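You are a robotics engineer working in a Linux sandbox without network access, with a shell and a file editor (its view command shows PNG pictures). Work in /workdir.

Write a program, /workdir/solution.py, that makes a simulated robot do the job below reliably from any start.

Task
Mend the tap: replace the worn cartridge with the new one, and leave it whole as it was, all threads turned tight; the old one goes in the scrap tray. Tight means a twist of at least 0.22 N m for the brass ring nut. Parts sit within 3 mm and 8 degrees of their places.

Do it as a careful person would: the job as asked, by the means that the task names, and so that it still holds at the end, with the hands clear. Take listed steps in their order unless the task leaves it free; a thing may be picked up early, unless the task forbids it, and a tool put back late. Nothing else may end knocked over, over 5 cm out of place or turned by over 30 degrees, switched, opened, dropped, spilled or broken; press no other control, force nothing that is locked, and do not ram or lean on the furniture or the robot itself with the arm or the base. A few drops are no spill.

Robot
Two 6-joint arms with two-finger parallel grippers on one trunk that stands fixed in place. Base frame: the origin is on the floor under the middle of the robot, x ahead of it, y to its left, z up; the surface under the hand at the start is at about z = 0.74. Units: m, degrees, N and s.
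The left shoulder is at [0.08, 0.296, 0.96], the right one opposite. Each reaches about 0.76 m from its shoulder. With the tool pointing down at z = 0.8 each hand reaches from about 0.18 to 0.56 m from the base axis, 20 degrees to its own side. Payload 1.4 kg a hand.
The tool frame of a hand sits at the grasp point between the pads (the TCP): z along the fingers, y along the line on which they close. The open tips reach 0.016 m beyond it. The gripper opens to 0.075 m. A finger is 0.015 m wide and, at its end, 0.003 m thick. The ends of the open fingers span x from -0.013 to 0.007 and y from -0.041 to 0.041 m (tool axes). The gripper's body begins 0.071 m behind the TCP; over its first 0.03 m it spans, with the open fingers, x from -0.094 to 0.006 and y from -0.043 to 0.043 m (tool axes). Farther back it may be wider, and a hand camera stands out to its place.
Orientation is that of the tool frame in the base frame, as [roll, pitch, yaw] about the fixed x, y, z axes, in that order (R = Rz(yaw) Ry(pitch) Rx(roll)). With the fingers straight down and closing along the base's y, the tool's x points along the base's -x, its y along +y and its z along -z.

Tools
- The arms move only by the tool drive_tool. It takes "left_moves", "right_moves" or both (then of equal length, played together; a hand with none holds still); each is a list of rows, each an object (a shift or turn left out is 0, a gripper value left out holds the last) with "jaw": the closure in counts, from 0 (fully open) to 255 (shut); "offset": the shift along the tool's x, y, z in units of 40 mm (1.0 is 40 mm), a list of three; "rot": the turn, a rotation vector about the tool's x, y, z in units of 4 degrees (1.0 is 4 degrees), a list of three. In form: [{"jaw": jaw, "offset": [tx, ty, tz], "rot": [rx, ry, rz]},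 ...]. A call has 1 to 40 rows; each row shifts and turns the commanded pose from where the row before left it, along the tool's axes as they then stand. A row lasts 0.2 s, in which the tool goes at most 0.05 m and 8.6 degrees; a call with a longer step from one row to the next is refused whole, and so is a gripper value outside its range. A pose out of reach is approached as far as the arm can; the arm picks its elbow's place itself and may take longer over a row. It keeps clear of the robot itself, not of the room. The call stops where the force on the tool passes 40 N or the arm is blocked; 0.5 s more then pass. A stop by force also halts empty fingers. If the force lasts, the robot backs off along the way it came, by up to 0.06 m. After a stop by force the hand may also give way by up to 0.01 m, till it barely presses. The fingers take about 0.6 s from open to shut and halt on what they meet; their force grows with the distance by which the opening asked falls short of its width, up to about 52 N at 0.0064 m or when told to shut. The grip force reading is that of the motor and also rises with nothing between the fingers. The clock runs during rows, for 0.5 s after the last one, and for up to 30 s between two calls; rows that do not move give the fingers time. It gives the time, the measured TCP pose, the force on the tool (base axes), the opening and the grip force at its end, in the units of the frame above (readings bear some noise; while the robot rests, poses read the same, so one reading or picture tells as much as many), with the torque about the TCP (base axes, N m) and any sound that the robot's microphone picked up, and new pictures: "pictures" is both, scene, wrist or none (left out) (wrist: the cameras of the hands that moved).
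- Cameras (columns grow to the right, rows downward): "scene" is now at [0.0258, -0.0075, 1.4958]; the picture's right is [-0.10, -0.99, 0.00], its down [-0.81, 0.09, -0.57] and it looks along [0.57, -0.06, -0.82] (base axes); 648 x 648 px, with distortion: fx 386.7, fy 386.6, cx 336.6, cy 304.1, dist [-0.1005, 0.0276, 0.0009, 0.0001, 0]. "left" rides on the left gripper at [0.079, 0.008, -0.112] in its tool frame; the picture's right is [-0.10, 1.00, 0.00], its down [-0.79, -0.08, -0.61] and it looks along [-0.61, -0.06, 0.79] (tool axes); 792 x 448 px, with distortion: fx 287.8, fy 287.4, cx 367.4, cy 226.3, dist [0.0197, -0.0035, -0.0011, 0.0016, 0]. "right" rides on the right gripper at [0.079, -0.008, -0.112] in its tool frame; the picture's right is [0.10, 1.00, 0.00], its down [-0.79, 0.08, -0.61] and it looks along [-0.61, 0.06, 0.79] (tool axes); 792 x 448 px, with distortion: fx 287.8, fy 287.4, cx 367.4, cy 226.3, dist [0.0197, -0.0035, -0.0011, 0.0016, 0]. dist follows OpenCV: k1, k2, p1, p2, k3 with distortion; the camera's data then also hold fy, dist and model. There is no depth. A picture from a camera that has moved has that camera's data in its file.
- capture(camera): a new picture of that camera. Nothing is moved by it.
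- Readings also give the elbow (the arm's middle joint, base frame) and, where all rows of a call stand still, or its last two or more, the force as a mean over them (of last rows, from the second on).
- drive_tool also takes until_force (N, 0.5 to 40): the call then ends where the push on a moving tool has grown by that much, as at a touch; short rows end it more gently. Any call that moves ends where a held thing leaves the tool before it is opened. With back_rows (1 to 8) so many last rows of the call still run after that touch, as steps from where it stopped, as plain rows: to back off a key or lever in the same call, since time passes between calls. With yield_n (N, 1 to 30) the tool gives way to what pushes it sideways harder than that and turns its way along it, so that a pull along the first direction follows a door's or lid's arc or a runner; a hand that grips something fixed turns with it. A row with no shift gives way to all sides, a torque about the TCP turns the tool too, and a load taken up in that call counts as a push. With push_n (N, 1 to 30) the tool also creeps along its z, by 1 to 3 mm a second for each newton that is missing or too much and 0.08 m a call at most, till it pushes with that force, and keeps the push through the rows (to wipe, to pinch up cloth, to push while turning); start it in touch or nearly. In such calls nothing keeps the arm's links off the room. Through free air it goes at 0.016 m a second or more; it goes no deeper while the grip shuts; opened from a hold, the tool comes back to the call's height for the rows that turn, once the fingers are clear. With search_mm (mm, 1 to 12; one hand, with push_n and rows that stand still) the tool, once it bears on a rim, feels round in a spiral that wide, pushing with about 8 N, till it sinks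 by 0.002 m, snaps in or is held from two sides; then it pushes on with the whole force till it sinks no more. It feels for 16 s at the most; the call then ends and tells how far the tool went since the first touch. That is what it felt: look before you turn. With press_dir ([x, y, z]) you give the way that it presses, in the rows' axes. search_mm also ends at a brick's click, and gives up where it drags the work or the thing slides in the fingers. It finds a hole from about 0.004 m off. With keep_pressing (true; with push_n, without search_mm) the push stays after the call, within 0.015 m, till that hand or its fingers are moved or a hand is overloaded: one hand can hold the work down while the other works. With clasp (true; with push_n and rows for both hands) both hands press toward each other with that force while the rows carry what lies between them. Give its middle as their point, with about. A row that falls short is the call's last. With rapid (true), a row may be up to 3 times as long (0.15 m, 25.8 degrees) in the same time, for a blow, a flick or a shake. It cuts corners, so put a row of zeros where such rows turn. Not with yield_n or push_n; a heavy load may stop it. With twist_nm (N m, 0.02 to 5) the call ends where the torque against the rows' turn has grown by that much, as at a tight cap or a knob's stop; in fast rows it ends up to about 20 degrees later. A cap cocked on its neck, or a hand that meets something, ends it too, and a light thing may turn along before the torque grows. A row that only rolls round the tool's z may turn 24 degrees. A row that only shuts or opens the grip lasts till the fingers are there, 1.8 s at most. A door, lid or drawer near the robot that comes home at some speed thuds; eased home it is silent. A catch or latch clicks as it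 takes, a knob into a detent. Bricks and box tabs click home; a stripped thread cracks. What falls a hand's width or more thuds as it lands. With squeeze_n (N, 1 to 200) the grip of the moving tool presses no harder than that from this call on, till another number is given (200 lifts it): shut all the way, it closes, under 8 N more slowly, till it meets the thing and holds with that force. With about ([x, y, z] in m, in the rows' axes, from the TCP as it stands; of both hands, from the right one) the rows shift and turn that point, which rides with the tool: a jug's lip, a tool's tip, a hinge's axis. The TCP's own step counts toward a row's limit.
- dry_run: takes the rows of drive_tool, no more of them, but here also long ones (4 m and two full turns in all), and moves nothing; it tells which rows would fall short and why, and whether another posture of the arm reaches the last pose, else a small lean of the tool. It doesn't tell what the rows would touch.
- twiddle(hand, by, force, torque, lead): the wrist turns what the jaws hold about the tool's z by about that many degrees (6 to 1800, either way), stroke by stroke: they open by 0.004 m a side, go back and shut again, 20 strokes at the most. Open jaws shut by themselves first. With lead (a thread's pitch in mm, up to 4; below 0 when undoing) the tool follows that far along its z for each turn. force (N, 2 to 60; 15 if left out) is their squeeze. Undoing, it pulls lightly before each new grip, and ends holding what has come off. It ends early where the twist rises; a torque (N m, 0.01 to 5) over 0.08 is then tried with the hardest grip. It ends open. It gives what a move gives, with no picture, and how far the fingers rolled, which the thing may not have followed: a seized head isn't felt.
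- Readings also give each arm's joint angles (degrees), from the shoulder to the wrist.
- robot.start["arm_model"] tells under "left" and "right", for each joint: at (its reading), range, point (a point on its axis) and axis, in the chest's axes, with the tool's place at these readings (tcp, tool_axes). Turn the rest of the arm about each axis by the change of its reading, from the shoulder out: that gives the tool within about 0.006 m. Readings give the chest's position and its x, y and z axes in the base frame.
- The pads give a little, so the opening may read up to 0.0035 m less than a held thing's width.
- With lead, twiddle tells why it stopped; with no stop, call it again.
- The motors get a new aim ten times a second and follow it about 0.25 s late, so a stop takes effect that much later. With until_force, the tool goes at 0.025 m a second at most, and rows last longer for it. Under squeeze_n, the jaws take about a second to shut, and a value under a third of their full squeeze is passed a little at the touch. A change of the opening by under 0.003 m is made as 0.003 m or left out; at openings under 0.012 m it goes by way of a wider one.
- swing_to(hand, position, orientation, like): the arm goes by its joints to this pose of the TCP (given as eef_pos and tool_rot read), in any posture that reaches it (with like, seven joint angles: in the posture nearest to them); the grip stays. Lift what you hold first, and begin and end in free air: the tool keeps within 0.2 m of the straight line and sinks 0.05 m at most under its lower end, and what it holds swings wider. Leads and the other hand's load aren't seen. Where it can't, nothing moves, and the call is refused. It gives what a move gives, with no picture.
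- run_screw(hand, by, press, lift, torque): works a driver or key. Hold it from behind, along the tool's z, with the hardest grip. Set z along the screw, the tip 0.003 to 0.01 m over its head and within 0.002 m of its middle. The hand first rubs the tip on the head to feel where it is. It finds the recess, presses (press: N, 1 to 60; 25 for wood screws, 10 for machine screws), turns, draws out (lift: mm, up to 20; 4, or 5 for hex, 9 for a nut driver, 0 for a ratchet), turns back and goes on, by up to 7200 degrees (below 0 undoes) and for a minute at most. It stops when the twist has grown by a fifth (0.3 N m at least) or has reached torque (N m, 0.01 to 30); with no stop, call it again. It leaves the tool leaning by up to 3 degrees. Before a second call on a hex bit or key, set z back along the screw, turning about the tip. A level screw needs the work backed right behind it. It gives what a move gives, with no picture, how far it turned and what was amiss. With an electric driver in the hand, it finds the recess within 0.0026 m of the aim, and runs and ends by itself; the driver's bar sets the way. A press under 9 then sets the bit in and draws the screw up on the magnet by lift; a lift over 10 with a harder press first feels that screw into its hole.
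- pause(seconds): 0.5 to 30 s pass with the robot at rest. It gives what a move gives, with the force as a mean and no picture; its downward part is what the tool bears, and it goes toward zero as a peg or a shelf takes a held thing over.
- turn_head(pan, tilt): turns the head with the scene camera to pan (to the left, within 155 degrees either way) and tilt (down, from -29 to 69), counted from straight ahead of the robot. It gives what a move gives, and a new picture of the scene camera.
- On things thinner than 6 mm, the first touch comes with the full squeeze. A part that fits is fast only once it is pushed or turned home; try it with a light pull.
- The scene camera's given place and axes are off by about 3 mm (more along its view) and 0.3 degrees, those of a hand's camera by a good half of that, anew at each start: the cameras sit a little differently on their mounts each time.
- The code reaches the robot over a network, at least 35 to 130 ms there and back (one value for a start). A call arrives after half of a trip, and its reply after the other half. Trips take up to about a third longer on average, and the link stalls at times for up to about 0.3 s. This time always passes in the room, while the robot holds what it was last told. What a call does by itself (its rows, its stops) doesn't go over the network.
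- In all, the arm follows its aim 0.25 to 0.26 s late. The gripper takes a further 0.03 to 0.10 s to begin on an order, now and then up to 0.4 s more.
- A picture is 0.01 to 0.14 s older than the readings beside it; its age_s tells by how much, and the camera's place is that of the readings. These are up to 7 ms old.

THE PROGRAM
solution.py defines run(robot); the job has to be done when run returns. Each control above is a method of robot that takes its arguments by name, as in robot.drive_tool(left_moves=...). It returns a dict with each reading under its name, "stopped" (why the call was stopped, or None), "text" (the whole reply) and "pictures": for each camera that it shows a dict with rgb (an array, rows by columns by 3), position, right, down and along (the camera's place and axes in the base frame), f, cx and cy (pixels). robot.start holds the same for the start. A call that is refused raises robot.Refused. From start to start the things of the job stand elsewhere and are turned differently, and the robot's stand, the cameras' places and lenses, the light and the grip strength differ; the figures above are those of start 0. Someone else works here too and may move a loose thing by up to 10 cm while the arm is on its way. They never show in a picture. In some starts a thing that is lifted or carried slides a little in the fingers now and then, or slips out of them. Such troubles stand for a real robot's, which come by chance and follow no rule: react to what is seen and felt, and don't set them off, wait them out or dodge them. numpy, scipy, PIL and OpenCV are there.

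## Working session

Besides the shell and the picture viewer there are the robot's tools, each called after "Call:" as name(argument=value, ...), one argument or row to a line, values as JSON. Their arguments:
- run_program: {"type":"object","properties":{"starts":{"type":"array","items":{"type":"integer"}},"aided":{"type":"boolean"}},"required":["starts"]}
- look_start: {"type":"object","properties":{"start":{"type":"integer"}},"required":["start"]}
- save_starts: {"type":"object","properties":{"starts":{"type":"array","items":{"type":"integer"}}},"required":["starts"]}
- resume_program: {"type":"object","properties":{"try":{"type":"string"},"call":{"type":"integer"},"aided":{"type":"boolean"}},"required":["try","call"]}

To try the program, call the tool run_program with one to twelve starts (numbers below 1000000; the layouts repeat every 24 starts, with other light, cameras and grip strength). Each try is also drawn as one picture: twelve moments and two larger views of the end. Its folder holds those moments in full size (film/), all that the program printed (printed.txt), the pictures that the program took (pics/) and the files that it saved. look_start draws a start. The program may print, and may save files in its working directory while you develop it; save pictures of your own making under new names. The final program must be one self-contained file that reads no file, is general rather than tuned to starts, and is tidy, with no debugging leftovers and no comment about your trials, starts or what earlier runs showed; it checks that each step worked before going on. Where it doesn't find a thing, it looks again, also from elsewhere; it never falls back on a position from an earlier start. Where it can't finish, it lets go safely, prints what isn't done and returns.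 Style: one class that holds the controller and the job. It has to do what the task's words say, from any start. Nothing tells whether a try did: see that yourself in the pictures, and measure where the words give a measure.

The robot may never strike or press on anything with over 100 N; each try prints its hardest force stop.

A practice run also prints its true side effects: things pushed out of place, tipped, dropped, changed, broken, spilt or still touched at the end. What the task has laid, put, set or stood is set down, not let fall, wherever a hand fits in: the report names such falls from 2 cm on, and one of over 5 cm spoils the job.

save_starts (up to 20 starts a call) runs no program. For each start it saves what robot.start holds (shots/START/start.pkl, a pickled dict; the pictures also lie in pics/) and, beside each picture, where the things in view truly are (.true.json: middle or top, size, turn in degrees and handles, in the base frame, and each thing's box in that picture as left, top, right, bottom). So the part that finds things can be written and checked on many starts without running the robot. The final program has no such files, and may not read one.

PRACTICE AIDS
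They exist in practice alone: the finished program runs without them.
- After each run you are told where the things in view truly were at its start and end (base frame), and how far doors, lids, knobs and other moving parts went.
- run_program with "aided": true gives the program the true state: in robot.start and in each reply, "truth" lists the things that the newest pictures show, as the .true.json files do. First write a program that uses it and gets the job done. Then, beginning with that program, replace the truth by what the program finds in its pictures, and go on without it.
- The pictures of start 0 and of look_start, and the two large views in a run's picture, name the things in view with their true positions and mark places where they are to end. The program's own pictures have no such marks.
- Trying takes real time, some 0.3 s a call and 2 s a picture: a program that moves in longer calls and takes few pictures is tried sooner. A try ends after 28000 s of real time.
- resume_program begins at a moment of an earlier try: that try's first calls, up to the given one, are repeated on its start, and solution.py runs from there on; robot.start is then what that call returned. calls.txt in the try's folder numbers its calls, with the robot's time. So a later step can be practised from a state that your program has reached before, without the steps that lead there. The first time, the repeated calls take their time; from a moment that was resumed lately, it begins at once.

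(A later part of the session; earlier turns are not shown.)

```bash
cd /workdir; cat src/a_geom.py src/b_shapes.py
```

```text
"""Mend a mixer tap: strip it, scrap the worn cartridge, fit the new one and rebuild it.

Lengths are metres and angles degrees, in the robot's base frame, unless a name says otherwise.
A pose is a position and a rotation matrix. A part's own frame sits in the middle of its foot,
with z up and x along its lever arm or key; the tap's frame has x along the spout.
"""
from types import SimpleNamespace as Record

import cv2
import numpy as np
from scipy import ndimage
from scipy.spatial.transform import Rotation

X, Y, Z = 0, 1, 2
UP = np.array([0.0, 0.0, 1.0])
MM = 1e-3
TABLE = 0.74


# ---------------------------------------------------------------- geometry

def spin(axis, degrees):
    """Rotation matrices about a coordinate axis."""
    angle = np.radians(degrees)
    i, j = (axis + 1) % 3, (axis + 2) % 3
    R = np.zeros(np.shape(angle) + (3, 3))
    R[..., axis, axis] = 1
    R[..., i, i] = R[..., j, j] = np.cos(angle)
    R[..., j, i] = np.sin(angle)
    R[..., i, j] = -np.sin(angle)
    return R


def apply(R, v):
    return (R @ np.asarray(v, float)[..., None])[..., 0]


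def to_vector(R):
    return np.degrees(Rotation.from_matrix(R).as_rotvec())


def to_matrix(vector):
    return Rotation.from_rotvec(np.radians(vector)).as_matrix()


def length(v):
    return np.linalg.norm(v, axis=-1)


def unit(v):
    return v / np.maximum(length(v), 1e-12)[..., None]


def wrap(degrees):
    return (degrees + 180) % 360 - 180


def bearing(v):
    return np.degrees(np.arctan2(v[..., Y], v[..., X]))


def pointing(heading, tilt=0.0):
    """Tool axes with the camera behind the heading and the fingers tilted forward along it."""
    return spin(Z, heading) @ spin(Y, 180 - np.asarray(tilt, float))


def tilt_of(R):
    return -np.degrees(np.arcsin(R[..., Z, X]))


def nudged(p, R, x):
    """A pose shifted by x[:3] and turned about its own origin by the rotation vector x[3:]."""
    return p + x[:3], to_matrix(x[3:]) @ R


def difference(p, R, p0, R0):
    return np.r_[p - p0, to_vector(R @ R0.T)]


# ---------------------------------------------------------------- the arms
# Joints: swing, shoulder, elbow bend, wrist pitch, wrist side, roll; alike for both arms.

LINKS = np.array([0.264, 0.2522, 0.074])
SHOULDER_OFFSET = 0.02
TCP_FROM_WRIST = np.array([0.044, 0.0, 0.1663])
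JOINT_LOW = np.array([-140.0, -85.0, 20.0, -70.0, -84.0, -116.0])
JOINT_HIGH = np.array([140.0, 114.0, 150.0, 97.0, 84.0, 116.0])
FRICTION = np.array([0.48, 0.85, 0.3, 0.38, 0.45, 0.4])     # how far a joint trails its aim
BACKLASH = np.array([0.18, 0, 0, 0, 0, 0])                  # how far a link trails its motor
STIFFNESS = np.array([75.0, 80.0, 80.0, 10.0, 10.0, 10.0])  # N m per radian


def forward(base, q):
    pitch = np.radians(np.cumsum(q[..., 1:4], axis=-1))
    out, up = SHOULDER_OFFSET + np.sin(pitch) @ LINKS, np.cos(pitch) @ LINKS
    swing = spin(Z, q[..., 0])
    R = swing @ spin(Y, q[..., 1:4].sum(-1)) @ spin(X, q[..., 4]) @ spin(Z, q[..., 5])
    return base + apply(swing, np.stack([out, 0 * out, up], -1)) + apply(R, TCP_FROM_WRIST), R


def inverse(base, p, R):
    """Joints for tool poses, elbow up; the elbow comes out straight where a pose is too far."""
    wrist = p - apply(R, TCP_FROM_WRIST) - base
    swing = bearing(wrist)
    M = spin(Z, -swing) @ R
    pitch = np.arctan2(M[..., 0, 2], M[..., 2, 2]) % (2 * np.pi)
    side = -np.arcsin(np.clip(M[..., 1, 2], -1, 1))
    roll = np.arctan2(M[..., 1, 0], M[..., 1, 1])
    upper, fore, last = LINKS
    out = length(wrist[..., :2]) - SHOULDER_OFFSET - last * np.sin(pitch)
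    up = wrist[..., Z] - last * np.cos(pitch)
    elbow = np.arccos(np.clip((out ** 2 + up ** 2 - upper ** 2 - fore ** 2) / (2 * upper * fore), -1, 1))
    shoulder = np.arctan2(out, up) - np.arctan2(fore * np.sin(elbow), upper + fore * np.cos(elbow))
    return np.degrees(np.stack([np.radians(swing), shoulder, elbow, pitch - shoulder - elbow, side, roll], -1))


def slack(q):
    """Degrees left to the nearest joint limit."""
    return np.minimum(q - JOINT_LOW, JOINT_HIGH - q).min(-1)


# ---------------------------------------------------------------- the things (written in mm)
# A shape is a list of convex solids. The outline of a solid is looked for between its own tone
# and the one around it; it is hidden by other solids of the same layer or a higher one.
# Chrome sides mirror the table, so of chrome parts only the grey top is modelled.

def drum(radius, *heights, at=(0, 0)):
    angles = np.radians(np.arange(0, 360, 7.5))
    return np.array([(at[X] + radius * np.cos(a), at[Y] + radius * np.sin(a), z) for z in heights for a in angles])


def block(xs, ys, zs):
    return np.array([(x, y, z) for x in xs for y in ys for z in zs], float)


def solid(points, tone=None, around=None, layer=0, skirt=0, faces=None):
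    return Record(points=points * MM, tone=tone, around=around or f"not {tone}", layer=layer,
                  skirt=skirt * MM, faces=faces)


def thing(name, shape, radius, waist, bulk, period=0, keyed=False, **sizes):
    """A thing's model. waist: the height of its middle as it shows; period: the turn after which
    it looks the same (0 if round); bulk: rounded boxes (x, half length, half width, radius, top).
    Parts also have: seat, the height of their foot on the tap; rim, that at which they stall if
    offered off-centre; clear, that at which they are free of the tap; grip, the height of the TCP
    over their foot; width, between the fingers; and, for pressing on them with the fingertips,
    crown, the height of their top, and hole, the opening that straddles its middle.
    The tap and the tray have a floor, the height at which other things stand on or in them.
    """
    return Record(name=name, shape=shape, radius=radius * MM, waist=waist * MM, bulk=np.array(bulk) * MM,
                  period=period, keyed=keyed, lying=False, stances=[{}], p=None, yaw=0.0, where="table",
                  **{k: v * MM for k, v in sizes.items()})


def with_stances(part):
    """Give a round part a second stance, for after a fall: on its side, with its top toward x."""
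    height, middle = part.width / 2, part.bulk[:, 4].max() / 2
    shape = [solid(((body.points - part.waist * UP) @ spin(Y, 90).T + height * UP) / MM, body.tone, layer=body.layer)
             for body in part.shape if not body.faces]
    lying = dict(shape=shape, waist=height, grip=height + 5 * MM, period=360, keyed=False, lying=True,
                 bulk=np.array([(middle - part.waist, middle, height, 0, 2 * height)]))
    part.stances = [{key: getattr(part, key) for key in lying}, lying]
    return part


def covers(item, points):
    """Whether places lie over the tap's plate, or in the tray."""
    return (abs((points - item.p) @ spin(Z, item.yaw))[..., :2] < item.bulk[0, 1:3]).all(-1)


def boxes(item):
    """The corners of the rounded boxes that a thing fills, in its own frame."""
    ring = drum(1, 0)[3::6]
    return [np.concatenate([(x, 0, z) + np.sign(ring) * (half_length, half_width, 0) + radius * ring for z in (0, top)])
            for x, half_length, half_width, radius, top in item.bulk]


def tap_model():
    plate = solid(block((-74.7, 74.7), (-64.7, 64.7), (18,)), "plate", "table", skirt=18)
    washers = [solid(drum(8, 18, 19.3, at=(x, y)), "grey", "plate", layer=1) for x in (-60, 60) for y in (-50, 50)]
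    body = solid(drum(28, 18, 85), layer=2)
    bulk = [(0, 75, 65, 0, 24), (0, 0, 0, 27, 85)]
    return thing("tap", [plate, *washers, body], 70, 18, bulk, period=180, floor=18)


def tray_model():
    shape = [solid(np.r_[block((-63, 63), (-48, 48), (0,)), block((-65, 65), (-50, 50), (30,))], "red")]
    return thing("scrap tray", shape, 57, 15, [(0, 65, 50, 0, 30)], period=180, floor=4)


def lever_model():
    handle = np.r_[block((6,), (-7, 7), (26,)), block((86,), (-7, 7), (31,))]
    shape = [solid(drum(20.3, 20), "grey"), solid(handle, "grey")]
    return thing("lever", shape, 20, 20, [(0, 0, 0, 21, 26), (45, 34, 0, 8, 33)], period=360,
                 seat=114, rim=129, clear=139, grip=20, width=41, crown=26, hole=8)


def dome_model():
    shape = [solid(drum(25.8, 31), "grey"), solid(drum(13.5, 34), "not grey", "grey", layer=1)]
    return thing("dome", shape, 26, 31, [(0, 0, 0, 27, 34)],
                 seat=75, rim=103, clear=139, grip=20, width=52.5, crown=34, hole=31)


def nut_model():
    return thing("ring nut", [solid(np.r_[drum(23.1, 0.5, 24.5), drum(21, 27)], "brass")], 24, 15, [(0, 0, 0, 24, 27)],
                 seat=76, rim=98, clear=139, grip=20, width=46)


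def cartridge_model(name, colour, keyed):
    shape = [solid(drum(17.5, 0, 32.6), colour), solid(drum(12, 32.6, 46), colour)]
    if keyed:
        shape += [solid(block((-4.5, 4.5), (-4.5, 4.5), (46, 66)), "grey", layer=1),
                  solid(block((17.2, 19.5), (-4, 4), (10, 31.5)), f"not {colour}", colour, layer=1, faces=(1, 0, 0))]
    return with_stances(thing(name, shape, 19, 22, [(0, 0, 0, 19, 46), (0, 0, 0, 7, 66)], 360 * keyed, keyed,
                              seat=65, rim=85, clear=93, grip=40.5, width=34, crown=46, hole=15))


SPOUT = np.array([(28, 0, 50), (150, 0, 80), (168, 0, 74), (172, 0, 56)]) * MM      # along its axis
SPOUT_RADIUS = 11 * MM
KEY_SLOT = -90                                              # bearing of the key's slot from the spout
THREAD_PITCH = 1.5 * MM
THREAD_LENGTH = 1080                                        # degrees from the nut's seat till it is free
OVER_TAP = 168 * MM                                         # height at which the empty hand clears the tap
OPEN = 75 * MM
FINGERTIP = 16 * MM                                         # beyond the TCP


def hand_solids(opening):
    """The fingers' ends and roots and the gripper's body, as points in the tool frame."""
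    half = opening / 2 / MM
    sections = [block((front, back), (half, half + thick), (z,)) for z, front, back, thick in (
        (16, -3, 6, 3.5), (0, -15, 8, 7), (-17, -30, 10, 11), (-28, -47, 10, 15), (-36, -62, 10, 19),
        (-42, -78, 10, 23), (-47, -94, 10, 26), (-71, -94, 10, 26))]
    fingers = [np.concatenate(piece) * [1, side, 1] for piece in (sections[:4], sections[3:]) for side in (1, -1)]
    return [points * MM for points in (*fingers, block((-94, -40, 12), (-48, 0, 48), (-67, -97)))]


def tubes(chain, radius):
    """Hulls round the stretches between these points."""
    ball = np.r_[drum(1, -0.45, 0.45), drum(0.5, -1, 1)] * radius
    return [np.r_[a + ball, b + ball] for a, b in zip(chain, chain[1:])]


def arm_solids(base, q):
    """Generous hulls round an arm's upper arm, forearm and hand."""
    pitch = np.radians(np.cumsum(q[1:3]))
    links = np.c_[np.sin(pitch), [0, 0], np.cos(pitch)] * LINKS[:2, None] @ spin(Z, q[0]).T
    return tubes([base - 0.05 * UP, *(base + np.cumsum(links, axis=0)), forward(base, q)[0]], 0.07)


WRIST = np.r_[block((45, 100), (-25, 25), (-100,)), block((-100, 10), (-50, 50), (-200,))] * MM
```

```bash
cd /workdir; cat src/c_vision.py
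```

```text
# ---------------------------------------------------------------- pictures
# Colours are told apart by log(R/G) and log(B/G), counted from those of the table top.

TONES = {
    "table": lambda red, blue: np.hypot(red, blue) < 0.12,
    "grey": lambda red, blue: np.hypot(red - 0.19, blue - 0.16) < 0.12,
    "pale": lambda red, blue: (red > 0.08) & (blue - red < 0.55),
    "plate": lambda red, blue: (abs(red - 0.24) < 0.14) & (abs(blue + 0.18) < 0.23),
    "brown": lambda red, blue: np.hypot(red - 0.45, blue + 0.22) < 0.24,
    "brass": lambda red, blue: (blue < -0.35) & (abs(red - 0.45) < 0.35),
    "blue": lambda red, blue: blue - red > 0.55,
    "red": lambda red, blue: red > 0.8,
}
PROBE = 2.5         # pixels from an edge at which the tones on its two sides are read
SPACING = 5.0       # pixels between the points of an outline


def make_view(picture, p=None, R=None):
    """A picture prepared for measuring, seen from the given camera pose or its own."""
    if p is None:
        p, R = camera_of(picture)
    rgb = picture["rgb"].astype(np.float32)
    soft = np.log(cv2.GaussianBlur(rgb, (0, 0), 0.8) + 4)
    red, blue = soft[..., 0] - soft[..., 1], soft[..., 2] - soft[..., 1]
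    green = np.where(soft[..., 1] > np.log(40), -np.maximum(red, blue), -1)
    table = green >= 0.6 * max(np.percentile(green, 93), 0) if green.max() > 0 else green == green.max()
    return Record(p=p, R=R, rgb=rgb, red=red - np.median(red[table]), blue=blue - np.median(blue[table]),
                  focal=np.array([picture["f"], picture.get("fy", picture["f"])]),
                  centre=np.array([picture["cx"], picture["cy"]]), dist=picture.get("dist", [0] * 5),
                  open=np.ones(rgb.shape[:2], np.uint8), floor=0.0, tones={})


def camera_of(picture):
    axes = np.array([picture["right"], picture["down"], picture["along"]], float).T
    return np.array(picture["position"], float), Rotation.from_matrix(axes).as_matrix()


def tone(view, name):
    """Where a tone shows (or, with "not", any other), as a map of ones and zeros."""
    if name not in view.tones:
        found = TONES[name.split()[-1]](view.red, view.blue)
        view.tones[name] = ((found != name.startswith("not")) * view.open).astype(np.float32)
    return view.tones[name]


def flatten(view, points):
    local = (points - view.p) @ view.R
    return local[..., :2] / np.maximum(local[..., 2:], 0.01)


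def project(view, points):
    x, y = np.moveaxis(np.clip(flatten(view, points), -2.5, 2.5), -1, 0)
    k1, k2, p1, p2, k3 = view.dist
    r2 = np.minimum(x * x + y * y, 3.0)
    gain = 1 + r2 * (k1 + r2 * (k2 + r2 * k3))
    bent = [x * gain + 2 * p1 * x * y + p2 * (r2 + 2 * x * x), y * gain + p1 * (r2 + 2 * y * y) + 2 * p2 * x * y]
    return np.stack(bent, -1) * view.focal + view.centre


def sample(image, pixels):
    """Image values at sub-pixel places; zero outside the picture."""
    rows = np.asarray(pixels, np.float32).reshape(len(pixels), -1, 2)
    return cv2.remap(image, rows, None, cv2.INTER_LINEAR).reshape(np.shape(pixels)[:-1] + image.shape[2:])


def blank(view, points, margin=3):
    """Leave out the part of a view that a convex thing covers."""
    hull = cv2.convexHull(np.rint(project(view, points)).astype(np.int32))
    cv2.fillConvexPoly(view.open, hull, 0)
    cv2.polylines(view.open, [hull], True, 0, 2 * margin)
    view.tones.clear()


def outline(view, shape, p, R):
    """For each solid of a shape at a pose: the visible points of its outline and their normals."""
    hulls = []
    for body in shape:
        points = p + body.points @ R.T
        if body.faces is None or unit((view.p - p)[:2]) @ (R @ body.faces)[:2] > 0.1:
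            flat = flatten(view, points).astype(np.float32)
            order = cv2.convexHull(flat, returnPoints=False)[:, 0]
            hulls.append((body, points[order], flat[order]))
    pieces = []
    for body, corners, flat in hulls:
        if body.tone is None or len(corners) < 3:
            continue
        ring = np.r_[corners, corners[:1]]
        run = np.r_[0, np.cumsum(length(np.diff(np.r_[flat, flat[:1]], axis=0)))] * view.focal[0]
        count = int(np.clip(run[-1] / SPACING, 12, 120))
        at = (np.arange(count) + 0.5) * run[-1] / count
        points, ahead, behind = (np.stack([np.interp(at + d, run, c) for c in ring.T], -1) for d in (0, 1, -1))
        pixels = project(view, points)
        normals = unit(project(view, ahead) - project(view, behind))[:, ::-1] * [1, -1]
        seen = (sample(view.open, pixels) > 0) & (points[:, Z] > view.floor)
        for other, _, cover in hulls:
            if other is not body and other.layer >= body.layer:
                sides = unit(np.roll(cover, -1, 0) - cover)[:, ::-1] * [1, -1]
                outside = (flatten(view, points) @ sides.T - (cover * sides).sum(1)).max(1)
                seen &= outside * view.focal[0] > 1
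        if seen.any():
            skirt = np.maximum(((project(view, points - body.skirt * UP) - pixels) * normals).sum(1), 0)
            pieces.append(Record(body=body, points=points[seen], pixels=pixels[seen], normals=normals[seen],
                                 skirt=skirt[seen]))
    return pieces


def agreement(view, piece, pixels, probe=PROBE):
    """How well the tones on both sides of an outline's points fit, were they at these pixels."""
    inside = pixels - probe * piece.normals[:, None]
    outside = pixels + (probe + piece.skirt)[:, None, None] * piece.normals[:, None]
    return sample(tone(view, piece.body.tone), inside) * sample(tone(view, piece.body.around), outside)


def find_edges(view, piece, reach):
    """For an outline's points: how far out along the normal the edge lies, and whether there is one."""
    steps = np.arange(-reach - 1.5, reach + 1.6, 0.5)
    line = piece.pixels[:, None] + steps[:, None] * piece.normals[:, None]
    along = piece.normals[:, None, ::-1] * [1, -1]
    profile = sum(sample(view.rgb, line + k * along) for k in (-1, 0, 1)) / 3
    slope = ndimage.convolve1d(length(profile[:, 2:] - profile[:, :-2]), [0.25, 0.5, 0.25], axis=1)
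    steps, line = steps[2:-2], line[:, 2:-2]
    before, here, after = slope[:, :-2], slope[:, 1:-1], slope[:, 2:]
    peaks = (here >= before) & (here >= after) & (here > 2.5) & (agreement(view, piece, line) > 0.5)
    best = np.argmax(peaks * np.sqrt(here) * np.exp(-0.5 * (steps / reach) ** 2), axis=1)
    before, here, after, found = (a[np.arange(len(best)), best] for a in (before, here, after, peaks))
    return steps[best] + 0.25 * (before - after) / np.minimum(before - 2 * here + after, -1e-6), found


def fit(view, shape, p, R, spread, start=np.zeros(6), reaches=(6, 4, 3, 2)):
    """Fit a shape's outline to a view, given the covariance of its pose about (p, R).

    Returns the change of pose, its covariance, the number of points that lie on an edge and
    their share of all visible ones.
    """
    x, doubt, hits, prior = start, spread, np.zeros(1), np.linalg.inv(spread)
    for reach in reaches:
        origin, axes = nudged(p, R, x)
        pieces = outline(view, shape, origin, axes)
        if not pieces:
            break
        points, pixels, normals = (np.concatenate([getattr(piece, key) for piece in pieces])
                                   for key in ("points", "pixels", "normals"))
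        offsets, found = map(np.concatenate, zip(*(find_edges(view, piece, reach) for piece in pieces)))
        pull = np.stack([((project(view, points + 1e-5 * e) - pixels) * normals).sum(1) / 1e-5
                         for e in np.eye(3)], -1)
        slopes = np.c_[pull, np.radians(np.cross(points - origin, pull))]
        step = np.zeros(6)
        for tolerance in (reach, reach / 2, reach / 3):
            weights = found / (1 + ((offsets - slopes @ step) / tolerance) ** 2) / (0.4 * reach) ** 2
            doubt = np.linalg.inv(prior + slopes.T @ (slopes * weights[:, None]))
            step = doubt @ (slopes.T @ (offsets * weights) - prior @ x)
        x, hits = x + step, found & (abs(offsets - slopes @ step) < 1.2)
    return Record(x=x, doubt=doubt, hits=int(hits.sum()), share=hits.mean())


def match(view, shape, p, R, yaws, reach):
    """The pose near (p, R), turned by one of these yaws and shifted by up to so many pixels, that suits best."""
    step = max(1.5, reach / 15)
    span = np.arange(-reach, reach + 0.1, step)
    slopes = (project(view, p + 1e-4 * np.eye(3)[:2]) - project(view, p)) / 1e-4
    shifts = np.stack(np.meshgrid(span, span), -1).reshape(-1, 2) @ np.linalg.pinv(slopes) @ np.eye(3)[:2]
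    best, pose = -np.inf, (p, R)
    for yaw in yaws:
        axes = spin(Z, yaw) @ R
        pieces = outline(view, shape, p, axes)
        if pieces:
            scores = sum((agreement(view, piece, project(view, piece.points[:, None] + shifts), max(PROBE, step))
                          - 0.3).sum(0) for piece in pieces)
            scores += ndimage.uniform_filter(scores.reshape(len(span), -1), 3, mode="nearest").ravel()
            if scores.max() > best:
                best, pose = scores.max(), (p + shifts[scores.argmax()], axes)
    return pose


def find_key(view, p, R=np.eye(3)):
    """The bearing, in the axes R, of the pale key on the blue cartridge at p; None if it doesn't show."""
    bearings = bearing((view.p - p) @ R) + np.arange(-60, 61, 2)
    side = apply(spin(Z, bearings)[:, None], block((17.5,), (0,), range(13, 26, 3)) * MM)
    pale, blue = (sample(tone(view, name), project(view, p + side @ R.T)).mean(1) for name in ("pale", "blue"))
    apart = abs(bearings[:, None] - bearings)
    key, flanks = apart < 13, (apart > 19) & (apart < 41)
    scores = (key @ pale / key.sum(1)) * (flanks @ blue / flanks.sum(1))
    return bearings[scores > scores.max() - 0.03].mean() if scores.max() > 0.35 else None


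def table_grid(centre, radius, step):
    span = np.arange(-radius, radius + step / 2, step)
    return np.stack(np.broadcast_arrays(centre[X] + span[:, None], centre[Y] + span, TABLE), -1)


def patches(view, item, near, radius, bases=(), count=4):
    """Places near a point, on the table or on these bases, where a patch of a thing's tone and size shows."""
    grid = table_grid(near, radius + 3 * item.radius, item.radius / 6)
    for base in bases:
        grid[covers(base, grid), Z] = TABLE + base.floor
    shown = sample(tone(view, item.shape[0].tone), project(view, grid + item.waist * UP))
    strength = cv2.GaussianBlur(shown, (0, 0), 3.5) - cv2.GaussianBlur(shown, (0, 0), 9)
    peaks = (strength == ndimage.maximum_filter(strength, 9)) & (strength > 0.05)
    peaks &= length((grid - near)[..., :2]) < radius + item.radius
    return grid[peaks][np.argsort(-strength[peaks])[:count]]


def reaches_for(pixels):
    """Narrowing search widths for edges that may lie so many pixels off at first."""
    return np.geomspace(np.clip(pixels, 3, 14), 2, 4 if pixels < 8 else 6)


def model_error(view, item, p):
    """Covariance of the pose error that a slightly wrong size or outline of a model causes."""
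    waist = item.waist * UP
    small = item.radius < 0.04
    columns = [np.r_[(p + waist - view.p) * (0.01 if small else 0.002), 0, 0, 0]]
    columns += [np.r_[np.radians(np.cross(waist, axis)), axis] * (2.0 if small else 0.1) for axis in np.eye(3)[:2]]
    return np.transpose(columns) @ columns
```

```bash
cd /workdir; cat src/d_control.py
```

```text
# ---------------------------------------------------------------- the robot and its job
# What is estimated of each arm: joint offsets, their drifting part, a shift of the whole arm,
# and the camera's error on its mount (shift, turn).
OFFSETS, DRIFT, SHIFT, MOUNT = slice(0, 6), slice(6, 12), slice(12, 15), slice(15, 21)
ERROR_SPREAD = np.r_[0.8, 0.8, 0.8, 4.5, 1.5, 3.5, 0.1, 0.15, 0.2, 0.3, 0.3, 0.3,
                     [20 * MM] * 3, [1.5 * MM] * 3, [0.4] * 3]
HOME = np.array([95.0, 0.0, 85.0, 85.0, 0.0, 0.0])      # swung out to the arm's own side
HEADINGS = np.arange(-180, 180, 10.0)[:, None]          # grips are chosen on this grid
TILTS = np.arange(-15, 51, 5.0)
HOVER = 75 * MM                                         # above a grip: for looking and carrying
CELL = 5 * MM                                           # of the map of the table
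IMPOSSIBLE = 10.0                                       # the cost of a grip that can't be made
OFFERS = [(0, 0, 0), (0, 0, 0), (1.5, 0, 4), (-1.5, 0, -4), (0, 2, 0), (0, -2, 0),
          (3, 0, 8), (-3, 0, -8)]                       # mm ahead, mm aside and twist of each try at a fit
PATIENCE = 6                                            # setbacks in one step before giving up
TIGHT = 0.45                                            # N m as read, which includes the wrist's friction


class TapMender:
    """Drives the two arms by what their cameras see, and mends the tap.

    A step that did not work raises RuntimeError and is tried again from the state it left.
    """

    def __init__(self, robot):
        self.robot = robot
        self.arms = [self.new_arm("left", 1), self.new_arm("right", -1)]
        self.main = None
        self.tap, self.tray = tap_model(), tray_model()
        self.lever, self.dome, self.nut = lever_model(), dome_model(), nut_model()
        self.worn = cartridge_model("worn cartridge", "brown", keyed=False)
        self.new = cartridge_model("new cartridge", "blue", keyed=True)
        self.parts = [self.lever, self.dome, self.nut, self.worn, self.new]
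        self.platform = thing("robot's platform", [], 0, 0, [(0, 120, 430, 0, 130)])
        self.platform.p = np.array([0.047, 0, TABLE])
        self.clutter = None
        self.spots = np.zeros((0, 3))
        self.nut_undone = 0.0
        self.key_missed = []

    # ------------------------------------------------------------ an arm's state

    def new_arm(self, name, side):
        start = self.robot.start
        arm = Record(name=name, side=side, base=np.array(start["chest position"]) + [0.06, 0.3 * side, 0],
                     errors=np.zeros(len(ERROR_SPREAD)), doubt=np.diag(ERROR_SPREAD ** 2),
                     q=None, part=None, hold=None, taken=None, calibrated=False, heard="")
        self.read(arm, start)
        arm.aim = arm.motor
        p, R = forward(arm.base, arm.motor)
        place, axes = camera_of(start["pictures"][name])
        arm.mount = R.T @ (place - p), R.T @ axes
        return arm

    def read(self, arm, reply):
        R = Rotation.from_euler("xyz", reply[f"{arm.name}_tool_rot"], degrees=True).as_matrix()
        self.track(arm, np.array(reply[f"{arm.name}_eef_pos"]), R)
        arm.opening = reply[f"{arm.name}_width"]
        arm.wrench = np.r_[reply[f"{arm.name}_ft_force"], reply[f"{arm.name}_wrist_torque"]]
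        arm.stopped = reply["stopped"]
        arm.heard += "".join(line for line in reply["text"].splitlines() if line.startswith("heard"))

    @staticmethod
    def track(arm, p, R):
        """Take in the pose that the motors read; what was learnt of the drift fades as they move."""
        arm.motor = inverse(arm.base, p, R)
        before = arm.motor if arm.q is None else arm.q
        arm.q = np.clip(before, arm.motor - BACKLASH, arm.motor + BACKLASH)
        kept = np.ones(len(arm.errors))
        kept[DRIFT] = np.exp(-0.02 - length(arm.q - before) / 60)
        arm.errors = arm.errors * kept
        arm.doubt = arm.doubt * np.outer(kept, kept) + np.diag((1 - kept ** 2) * ERROR_SPREAD ** 2)

    @staticmethod
    def tool(arm, q=None, errors=None):
        """Where the tool truly is, as far as the arm's errors are known."""
        q = arm.q if q is None else q
        errors = arm.errors if errors is None else errors
        return forward(arm.base + errors[SHIFT], q + errors[OFFSETS] + errors[DRIFT])

    @staticmethod
    def joints(arm, p, R):
        return inverse(arm.base + arm.errors[SHIFT], p, R) - arm.errors[OFFSETS] - arm.errors[DRIFT]

    def reach(self, arm, p, R):
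        """Joints for a pose; where it is out of reach, the tool leans outward as little as will do."""
        leans = np.arange(0, 40, 0.25)[:, None] * unit(np.cross(p - arm.base, UP))
        options = self.joints(arm, p, to_matrix(leans) @ R)
        return np.clip(options[np.argmax(np.minimum(slack(options), 0))], JOINT_LOW, JOINT_HIGH)

    def camera(self, arm, errors=None):
        errors = arm.errors if errors is None else errors
        p, R = self.tool(arm, errors=errors)
        place, axes = nudged(*arm.mount, errors[MOUNT])
        return p + R @ place, R @ axes

    def held_pose(self, arm):
        p, R = self.tool(arm)
        return p + R @ arm.hold[0], R @ arm.hold[1]

    @staticmethod
    def jacobian(arm):
        """The tool's shift (m) and turn (rad) per radian of each joint."""
        p, R = forward(arm.base, arm.motor)
        columns = [difference(*forward(arm.base, arm.motor + 0.01 * e), p, R) / 0.01 for e in np.eye(6)]
        return np.transpose(columns) * np.repeat([np.degrees(1), 1], 3)[:, None]

    # ------------------------------------------------------------ moving

    def send(self, arm, aims, opening=None, rest=0, **options):
        """Set the fingers, if an opening is given, then lead the arm's aim through these joints."""
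        rows = [] if opening is None else [{"jaw": int(round(255 * (1 - min(opening / OPEN, 1))))}]
        for aim in aims:
            step = difference(*forward(arm.base, aim), *forward(arm.base, arm.aim))
            count = int(max(length(step[:3]) / 0.047, length(step[3:]) / 8.3)) + 1
            p, R = forward(arm.base, np.linspace(arm.aim, aim, count + 1))
            rows += [{"offset": (R[i].T @ (p[i + 1] - p[i]) / 0.04).tolist(),
                      "rot": (to_vector(R[i].T @ R[i + 1]) / 4).tolist()} for i in range(count)]
            arm.aim = aim
        rows += [{}] * rest
        for first in range(0, len(rows), 40):
            self.read(arm, self.robot.drive_tool(**{f"{arm.name}_moves": rows[first:first + 40]}, **options))
            if arm.stopped:
                arm.aim = arm.motor
                break
        if arm.part and arm.opening < arm.part.width - 8 * MM:
            self.lose(arm)

    def follow(self, arm, path, free=True, load=0.0, **options):
        """Run through joint positions, one a row, aiming ahead of each by the joints' friction.

        After a move in free air the lead is known to equal the friction, which corrects the
        account that is kept of the aim.
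        """
        start, lead, aims = arm.q, arm.aim - arm.q, []
        spring = self.spring(arm, load)
        if load:
            lead = np.clip(lead - spring, -FRICTION, FRICTION)
        for before, q in zip([start, *path], path):
            way = np.sign(q - before)
            grown = way * np.minimum(way * (lead + 4 * (q - before)), FRICTION)
            lead = np.where(way * lead < FRICTION, np.where(way == 0, lead, grown), lead)
            aims.append(q + lead + spring)
        self.send(arm, aims, **options)
        if free and not arm.stopped:
            way = np.sign(arm.q - start)
            last = np.sign(path[-1] - [start, *path][len(path) // 2])
            sliding = (abs(arm.q - start) > 0.35) & (last == way) & (way * lead > 0.99 * FRICTION)
            lead = arm.aim - arm.q
            arm.aim = arm.q + np.clip(lead - 0.6 * sliding * (lead - way * FRICTION), -1.15 * FRICTION, 1.15 * FRICTION)

    def paced(self, arm, path, stride, turn):
        """A fine joint path resampled into rows of at most this length and turn, eased at both ends."""
        p, R = forward(arm.base, path)
        cost = np.maximum(length(np.diff(p, axis=0)) / stride, length(to_vector(R[1:] @ R[:-1].transpose(0, 2, 1))) / turn)
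        run = np.r_[0, np.cumsum(cost + 1e-9)]
        u = np.linspace(0, 1, int(np.ceil(1.15 * run[-1])) + 1)[1:]
        at = run[-1] * (u - 0.15 * np.sin(2 * np.pi * u) / (2 * np.pi))
        return np.stack([np.interp(at, run, joint) for joint in path.T], -1)

    def glide(self, arm, p, R, stride=0.02, **options):
        """Move the tool along a straight line."""
        p0, R0 = self.tool(arm)
        step = difference(p, R, p0, R0)
        count = int(max(length(step[:3]) / 0.01, length(step[3:]) / 4)) + 1
        path = [arm.q] + [self.reach(arm, *nudged(p0, R0, u * step)) for u in np.arange(1, count + 1) / count]
        self.follow(arm, self.paced(arm, np.array(path), stride, 6), **options)

    def settle(self, arm, p, R, tolerance=1 * MM, tries=5):
        """Bring the tool to a pose and creep up on it; tells whether it got there."""
        for _ in range(tries):
            error = difference(*self.tool(arm), *self.tool(arm, self.reach(arm, p, R)))
            if length(error * [1, 1, 0.5, 0, 0, 0]) < tolerance and length(error[3:]) < tolerance / MM:
                return True
            self.glide(arm, p, R)
        return False

    def travel(self, arm, goal, opening=None):
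        """Go to joint positions through free air, arching over whatever is in the way."""
        u = np.linspace(0, 1, 41)[:, None]
        direct = arm.q + (goal - arm.q) * (3 * u ** 2 - 2 * u ** 3)
        arches = np.array([0, 3, 6, 10, 15, 22, 30])
        paths = direct - arches[:, None, None] * np.sin(np.pi * u) * np.eye(6)[1]
        room = self.clearance(self.hand_points(arm, arm.opening), *self.tool(arm, paths))
        path = paths[np.argmax(np.minimum(room, 0.04).mean(1) - 2e-5 * arches)]
        self.follow(arm, self.paced(arm, path, 0.04, 7.8), opening=opening, rest=1)
        if arm.stopped:
            raise RuntimeError(f"the {arm.name} arm was stopped on its way")

    def rise(self, arm, height):
        """Lift the tool straight up to a height above the table."""
        p, R = self.tool(arm)
        if p[Z] < TABLE + height:
            self.glide(arm, np.r_[p[:2], TABLE + height], R)

    def go_home(self, arm):
        home = HOME * [arm.side, 1, 1, 1, 1, 1]
        if length(arm.q - home) > 5:
            self.travel(arm, home)

    def spring(self, arm, newtons):
        """By how much the joints' aim has to lead for the tool to bear down (or pull up) with a force.

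        A pull is aimed straight up, so that the hand doesn't jump sideways as the part comes free.
        """
        J = self.jacobian(arm)[:3]
        force = np.linalg.solve(J / STIFFNESS @ J.T, UP) if newtons < 0 else UP
        return -np.degrees(J.T @ force / STIFFNESS) * newtons / force[Z]

    def push(self, arm, newtons):
        aim = np.clip(arm.motor + self.spring(arm, newtons), JOINT_LOW - 1, JOINT_HIGH + 1)
        self.send(arm, np.linspace(arm.aim, aim, 3)[1:], rest=1)

    def relax(self, arm):
        self.send(arm, [arm.q + np.clip(arm.aim - arm.q, -FRICTION / 2, FRICTION / 2)])

    def sink(self, arm, p, R, step=3 * MM):
        """Lower the tool in steps to a pose beneath it; tells whether it got there unhindered."""
        stalls = 0
        while stalls < 3:
            height = self.tool(arm)[0][Z]
            if height < p[Z] + 1 * MM:
                return True
            self.follow(arm, [self.reach(arm, np.r_[p[:2], height - step], R)], free=False)
            stalled = height - self.tool(arm)[0][Z] < 0.3 * step
            stalls = stalls + 1 + (arm.wrench[Z] > 5.5) if stalled else 0
        return False

    # ------------------------------------------------------------ room to move in

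    def things(self):
        return [item for item in (self.tap, self.tray, self.platform, *self.parts)
                if item.p is not None and item.where != "hand"]

    def distance(self, points, spare=None):
        """How far points are from the nearest thing, counting the room beneath it as taken.

        Things that stand at the spared place don't count.
        """
        room = np.full(points.shape[:-1], 1.0)
        if self.clutter:
            x, y, z = np.moveaxis(points - self.clutter.corner, -1, 0)
            cell = tuple(np.clip(np.rint([x / CELL, y / CELL]), 0, len(self.clutter.top) - 1).astype(int))
            room = np.maximum(self.clutter.aside[cell] - CELL, z - self.clutter.top[cell])
        for item in self.things():
            x, y, z = np.moveaxis((points - item.p) @ spin(Z, item.yaw), -1, 0)
            if item is self.tap:
                along = np.clip(x, *SPOUT[[0, -1], X])
                over = np.maximum(z - np.interp(along, SPOUT[:-1, X], SPOUT[:-1, Z]), 0)
                room = np.minimum(room, np.sqrt((x - along) ** 2 + y ** 2 + over ** 2) - SPOUT_RADIUS)
            if spare is None or length((item.p - spare)[:2]) > 0.01:
                for middle, half_length, half_width, radius, top in item.bulk:
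                    aside = np.hypot(np.maximum(abs(x - middle) - half_length, 0), np.maximum(abs(y) - half_width, 0))
                    room = np.minimum(room, np.maximum(aside - radius, z - top))
        return room

    def clearance(self, points, p, R, spare=None):
        """For each tool pose, how near these points of the hand come to a thing or the table."""
        world = np.asarray(p)[..., None, :] + points @ np.swapaxes(R, -1, -2)
        return np.minimum(self.distance(world, spare), world[..., Z] - TABLE + 0.015).min(-1)

    @staticmethod
    def hand_points(arm, opening):
        points = [*hand_solids(opening), WRIST]
        if arm.part:
            points += [arm.hold[0] + box @ arm.hold[1].T for box in boxes(arm.part)]
        return np.concatenate(points)

    @staticmethod
    def gape(part):
        """The opening with which the fingers come to a part and leave it."""
        return min(part.width + 24 * MM, OPEN)

    def pose_costs(self, arm, part, p, R, spare, lift=0.03):
        """How awkward it is to take or leave a part with the tool at each of these poses, and to lift from there."""
        low, high = self.joints(arm, p, R), self.joints(arm, p + lift * UP, R)
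        margin = np.minimum(slack(low), slack(high))
        bend = np.minimum(low, high)[..., 2]
        room = self.clearance(self.hand_points(arm, self.gape(part)), p, R, spare)
        return (0.02 * abs(tilt_of(R) - 5) + 0.002 * abs(low[..., 5]) + 0.03 * np.maximum(30 - bend, 0)
                + 0.1 * np.maximum(6 - margin, 0) + 100 * np.maximum(0.02 - room, 0)
                + IMPOSSIBLE * ((margin < 0) | (room < 3 * MM)))

    def grip_costs(self, arm, part, foot, lift=0.03, spare=None):
        """The cost of holding a part at a place, for every heading and tilt."""
        p, R = foot + part.grip * UP, pointing(HEADINGS, TILTS)
        return self.pose_costs(arm, part, p, R, foot if spare is None else spare, lift)

    def pick_costs(self, arm, part):
        """The same for a part where it is; one that lies is taken only across its axis."""
        askew = abs(np.sin(np.radians(HEADINGS - part.yaw))) > 0.1
        return self.grip_costs(arm, part, part.p) + IMPOSSIBLE * part.lying * askew

    @staticmethod
    def cheapest(costs):
        i, j = np.unravel_index(np.argmin(costs), costs.shape)
        return HEADINGS[i, 0], TILTS[j]
```

```bash
cd /workdir; cat src/e_look.py
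```

```text
    # ------------------------------------------------------------ looking

    def snap(self, arm):
        """A view from the arm's camera, without the hand itself."""
        picture = self.robot.capture(camera=arm.name)["pictures"][arm.name]
        place, axes = camera_of(picture)
        R = axes @ arm.mount[1].T
        self.track(arm, place - R @ arm.mount[0], R)
        view = make_view(picture, *self.camera(arm))
        p, R = self.tool(arm)
        for points in hand_solids(arm.opening):
            blank(view, p + points @ R.T)
        return view

    def sway(self, arm, p):
        """How a thing at p seems to move in the arm's pictures, per unit of each of the arm's errors."""
        place, axes = self.camera(arm)
        columns = []
        for step in np.diag(ERROR_SPREAD * 1e-3):
            there, turned = self.camera(arm, arm.errors + step)
            back = axes @ turned.T
            columns.append(difference(place + back @ (p - there), back, p, np.eye(3)) / step.sum())
        return np.transpose(columns)

    def learn(self, arm, view, sway, spread, result):
        """Kalman update of the arm's errors from a fit whose prior covariance was spread."""
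        gain = arm.doubt @ sway.T @ np.linalg.inv(spread)
        arm.errors = arm.errors + gain @ result.x
        arm.doubt = arm.doubt - gain @ (spread - result.doubt) @ gain.T
        view.p, view.R = self.camera(arm)

    def sight_tap(self, arm, view):
        """Correct what is known of the arm by the tap's plate, which never moves; tells if it showed."""
        tap = self.tap
        p, R = tap.p, spin(Z, tap.yaw)
        doubt = arm.doubt
        for _ in range(1 if arm.calibrated else 2):
            arm.doubt, sway = doubt, self.sway(arm, p)
            spread = sway @ doubt @ sway.T + model_error(view, tap, p)
            pixels = 3 * np.sqrt(spread[X, X] + spread[Y, Y]) * view.focal[0] / length(p - view.p)
            yaws = [0] if arm.calibrated else np.arange(-12, 13, 4)
            start = difference(*match(view, tap.shape, p, R, yaws, pixels + 6), p, R)
            result = fit(view, tap.shape, p, R, spread, start, reaches_for(pixels / 2))
            if result.hits < 35 or result.share < 0.5 or result.x @ np.linalg.solve(spread, result.x) > 60:
                return False
            self.learn(arm, view, sway, spread, result)
        arm.calibrated = True
        return True

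    def blank_spout(self, view, margin):
        for stretch in tubes(self.tap.p + SPOUT @ spin(Z, self.tap.yaw).T, SPOUT_RADIUS):
            blank(view, stretch, margin)

    def fit_thing(self, view, item, p, yaws, arm):
        """Fit a thing that stands about a place, turned by about one of these yaws, to a view."""
        free = np.diag([0.02, 0.02, 0, 0, 0, 10]) ** 2
        size = item.radius * view.focal[0] / length(p - view.p)
        p, R = match(view, item.shape, p, np.eye(3), yaws, 0.6 * size + 2)
        sway = self.sway(arm, p) if arm else None
        spread = free + model_error(view, item, p) + (sway @ arm.doubt @ sway.T if arm else 1e-8 * np.eye(6))
        result = fit(view, item.shape, p, R, spread, reaches=reaches_for(size / 6))
        key = find_key(view, p + result.x[:3]) if item.keyed else None
        if key is not None:
            R = spin(Z, key)
            result = fit(view, item.shape, p, R, spread, np.r_[result.x[:3], 0, 0, 0], (3, 2, 2))
        p, R = nudged(p, R, free @ np.linalg.solve(spread, result.x))
        found = result.share > (0.55 if arm else 0.35) and result.hits >= size / 3 + 5
        return Record(score=found * result.share ** 2 * np.sqrt(result.hits), p=p, lesson=(sway, spread, result),
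                      yaw=None if item.keyed and key is None else bearing(R[:, X]))

    def sight_thing(self, view, item, near, radius, arm=None):
        """Find a thing, and note its pose; tells if it showed.

        It is looked for within a radius of a place or, with no radius, about its noted pose.
        A lost thing may be in any of its stances, and on the plate or in the tray.
        """
        if arm:
            self.blank_spout(view, margin=2)
        lost = item.where == "lost"
        bases = [base for base in (self.tap, self.tray) if base is not item and base.p is not None]
        fits = []
        for stance in item.stances if lost else [{}]:
            vars(item).update(stance)
            places = [near, *patches(view, item, near, radius, bases)] if radius else [near]
            yaws = np.arange(0, item.period or 1, 10) if radius else [item.yaw]
            fits += [(self.fit_thing(view, item, p, yaws, arm), stance) for p in places]
        best, stance = max(fits, key=lambda entry: entry[0].score, default=(None, None))
        if not best or not best.score:
            return False
        vars(item).update(stance, p=best.p)
        if best.yaw is None:
            self.guess_key(view)
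        else:
            item.yaw = best.yaw
        if arm:
            self.learn(arm, view, *best.lesson)
        return True

    def guess_key(self, view):
        """Where the new cartridge's key doesn't show, it must point away from the views that missed it."""
        self.key_missed = self.key_missed[-2:] + [bearing(view.p - self.new.p)]
        if abs(wrap(self.new.yaw - self.key_missed[-1])) < 50:
            self.new.yaw = HEADINGS[np.argmax(abs(wrap(HEADINGS - self.key_missed)).min(1)), 0]

    def sight_held(self, arm, view):
        """Measure how the held part sits in the fingers, starting from how it was taken; tells if it showed."""
        part = arm.part
        place, axes = self.tool(arm)
        p, R = place + axes @ arm.taken[0], axes @ arm.taken[1]
        frame = np.kron(np.eye(2), axes)
        spread = frame @ np.diag([3 * MM, 1 * MM, 3 * MM, 0.3, 0.7, 3.0]) ** 2 @ frame.T
        start = difference(*self.held_pose(arm), p, R)
        results = [fit(view, part.shape, p, R, spread, start - np.r_[slid * UP, 0, 0, 0], reaches_for(8))
                   for slid in (0, 7 * MM)]
        result = results[int(results[1].share > results[0].share + 0.1)]
        found = result.share > 0.45 and result.hits >= 15
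        if found:
            p, R = nudged(p, R, result.x)
            arm.hold = axes.T @ (p - place), axes.T @ R
        p, R = self.held_pose(arm)
        if part.keyed:
            key = find_key(view, p, R)
            found = found and key is not None and abs(wrap(key)) < 15
        for box in boxes(part):
            blank(view, p + box @ R.T)
        return found

    def height_over_seat(self, part):
        """How far a part on the tap stands above its seat; infinite if it doesn't show there."""
        view = self.snap(self.main)
        self.sight_tap(self.main, view)
        if part is self.new or part is self.worn:
            view.floor = TABLE + part.rim
        p, yaw = self.seat(part)
        spread = np.diag([0.3 * MM, 0.3 * MM, 20 * MM, 0.2, 0.2, 4]) ** 2
        results = [fit(view, part.shape, p, spin(Z, yaw), spread, np.r_[height * UP, 0, 0, 0], reaches_for(8))
                   for height in np.arange(0, part.rim - part.seat + 3 * MM, 5 * MM)]
        result = max(results, key=lambda result: result.share)
        return result.x[Z] if result.share > 0.2 else np.inf

    def look(self, arm):
        """Take a picture near the tap; tells if both the plate and any held part showed."""
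        view = self.snap(arm)
        held = not arm.part or self.sight_held(arm, view)
        return self.sight_tap(arm, view) and held

    def go_to_see(self, arm, target, distance, turn=0.0):
        """Bring a place into the clear part of the arm's picture, the hand turned so far on the wrist."""
        distances = distance + np.arange(0, 0.21, 0.04)[:, None, None]
        R = pointing(HEADINGS, TILTS)
        p = target - apply(R, arm.mount[0] + distances[..., None] * (spin(Y, -19) @ UP))
        q = self.joints(arm, p, R)
        room = self.clearance(self.hand_points(arm, OPEN), p, R)
        costs = (5 * distances + 0.02 * abs(TILTS) + 0.02 * abs(wrap(HEADINGS - q[..., 0] - turn))
                 + IMPOSSIBLE * ((slack(q) < 1) | (room < 0.045)))
        if costs.min() > IMPOSSIBLE:
            return False
        self.travel(arm, q[np.unravel_index(np.argmin(costs), costs.shape)])
        return True

    def calibrate(self, arm, views):
        """Learn the arm's errors from so many views of the tap's plate."""
        for turn in (0, -55, 55, -25, 25):
            if views and self.go_to_see(arm, self.tap.p, 0.32, turn):
                views -= self.sight_tap(arm, self.snap(arm))
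        return views == 0

    # ------------------------------------------------------------ the survey

    def scene_views(self):
        """Views of the head camera with the arms out of the way, from one head pose after another."""
        self.withdraw()
        pan = self.robot.start["head pan, tilt"][0]
        for turn, tilt in ((0, 54), (-35, 50), (35, 50), (-70, 45), (70, 45), (0, 68), (0, 35)):
            reply = self.robot.turn_head(pan=float(np.clip(pan + turn, -150, 150)), tilt=tilt)
            yield make_view(reply["pictures"]["scene"])

    def sight_spout(self, view):
        """The plate looks alike from both ends; the spout, a bar with table beside it, tells its front."""
        lines = np.linspace(*SPOUT[:2], 20)[8:] + np.array([(0, 0, 0), (0, 0.03, 0), (0, -0.03, 0)])[:, None]
        shown = []
        for turn in (0, 180):
            bare = sample(tone(view, "table"), project(view, self.tap.p + lines @ spin(Z, self.tap.yaw + turn).T))
            shown.append(np.mean((1 - bare[0]) * bare[1:].max(0)))
        self.tap.yaw += 180 * np.argmax(shown)
        return max(shown) > min(shown) + 0.3

    def survey(self):
        """Find the tap, the tray and the new cartridge, and map the table.

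        What the head doesn't see may be hidden by the tap, and is left for the hand to find.
        """
        missing = [self.tap, self.tray, self.new]
        mapped = None
        for view in self.scene_views():
            for item in list(missing):
                found = self.sight_thing(view, item, np.array([0.3, 0, TABLE]), 0.75)
                if found and (item is not self.tap or self.sight_spout(view)):
                    missing = [other for other in missing if other is not item]
                    mapped = view if item is self.tap else mapped
            if not missing:
                break
        if mapped is None:
            raise RuntimeError("the tap is nowhere to be seen")
        for item in missing:
            item.p, item.where = self.tap.p, "lost"
        for part in (self.lever, self.dome, self.nut, self.worn):
            self.note_seated(part)
        self.map_table(mapped)
        self.main = min(self.arms, key=lambda arm: length((self.tap.p - arm.base)[:2]))

    def map_table(self, view):
        """Note the free spots on the table, and as clutter whatever else stands on it."""
        grid = table_grid(self.tap.p, 0.8, CELL)
        pixels = project(view, grid)
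        bare = ndimage.binary_closing(sample(tone(view, "table"), pixels) > 0.5, iterations=2)
        labels, _ = ndimage.label(bare)
        bare = labels == np.argmax(np.bincount(labels[bare]))
        self.spots = grid[::3, ::3][ndimage.distance_transform_edt(bare)[::3, ::3] * CELL > 0.05]
        self.blank_spout(view, margin=8)
        for item in self.things():
            for box in boxes(item):
                blank(view, item.p + box @ spin(Z, item.yaw).T, margin=6)
        for arm in self.arms:
            for link in arm_solids(arm.base, arm.motor):
                blank(view, link)
        edge = cv2.convexHull(np.argwhere(bare)[:, ::-1].astype(np.int32))
        top = ndimage.binary_erosion(cv2.fillConvexPoly(np.zeros(bare.shape, np.uint8), edge, 1), iterations=3)
        labels, count = ndimage.label(ndimage.binary_opening(top & ~bare & (sample(view.open, pixels) > 0)))
        if count:
            # A thing can be no taller than the stretch of table that it hides allows.
            near, far, _, _ = ndimage.extrema(length((grid - view.p)[..., :2]), labels, np.arange(count + 1))
            heights = 1.3 * (view.p[Z] - TABLE) * (1 - near / far)
            aside, nearest = ndimage.distance_transform_edt(labels == 0, CELL, return_indices=True)
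            self.clutter = Record(corner=grid[0, 0], aside=aside, top=heights[labels[tuple(nearest)]])
```

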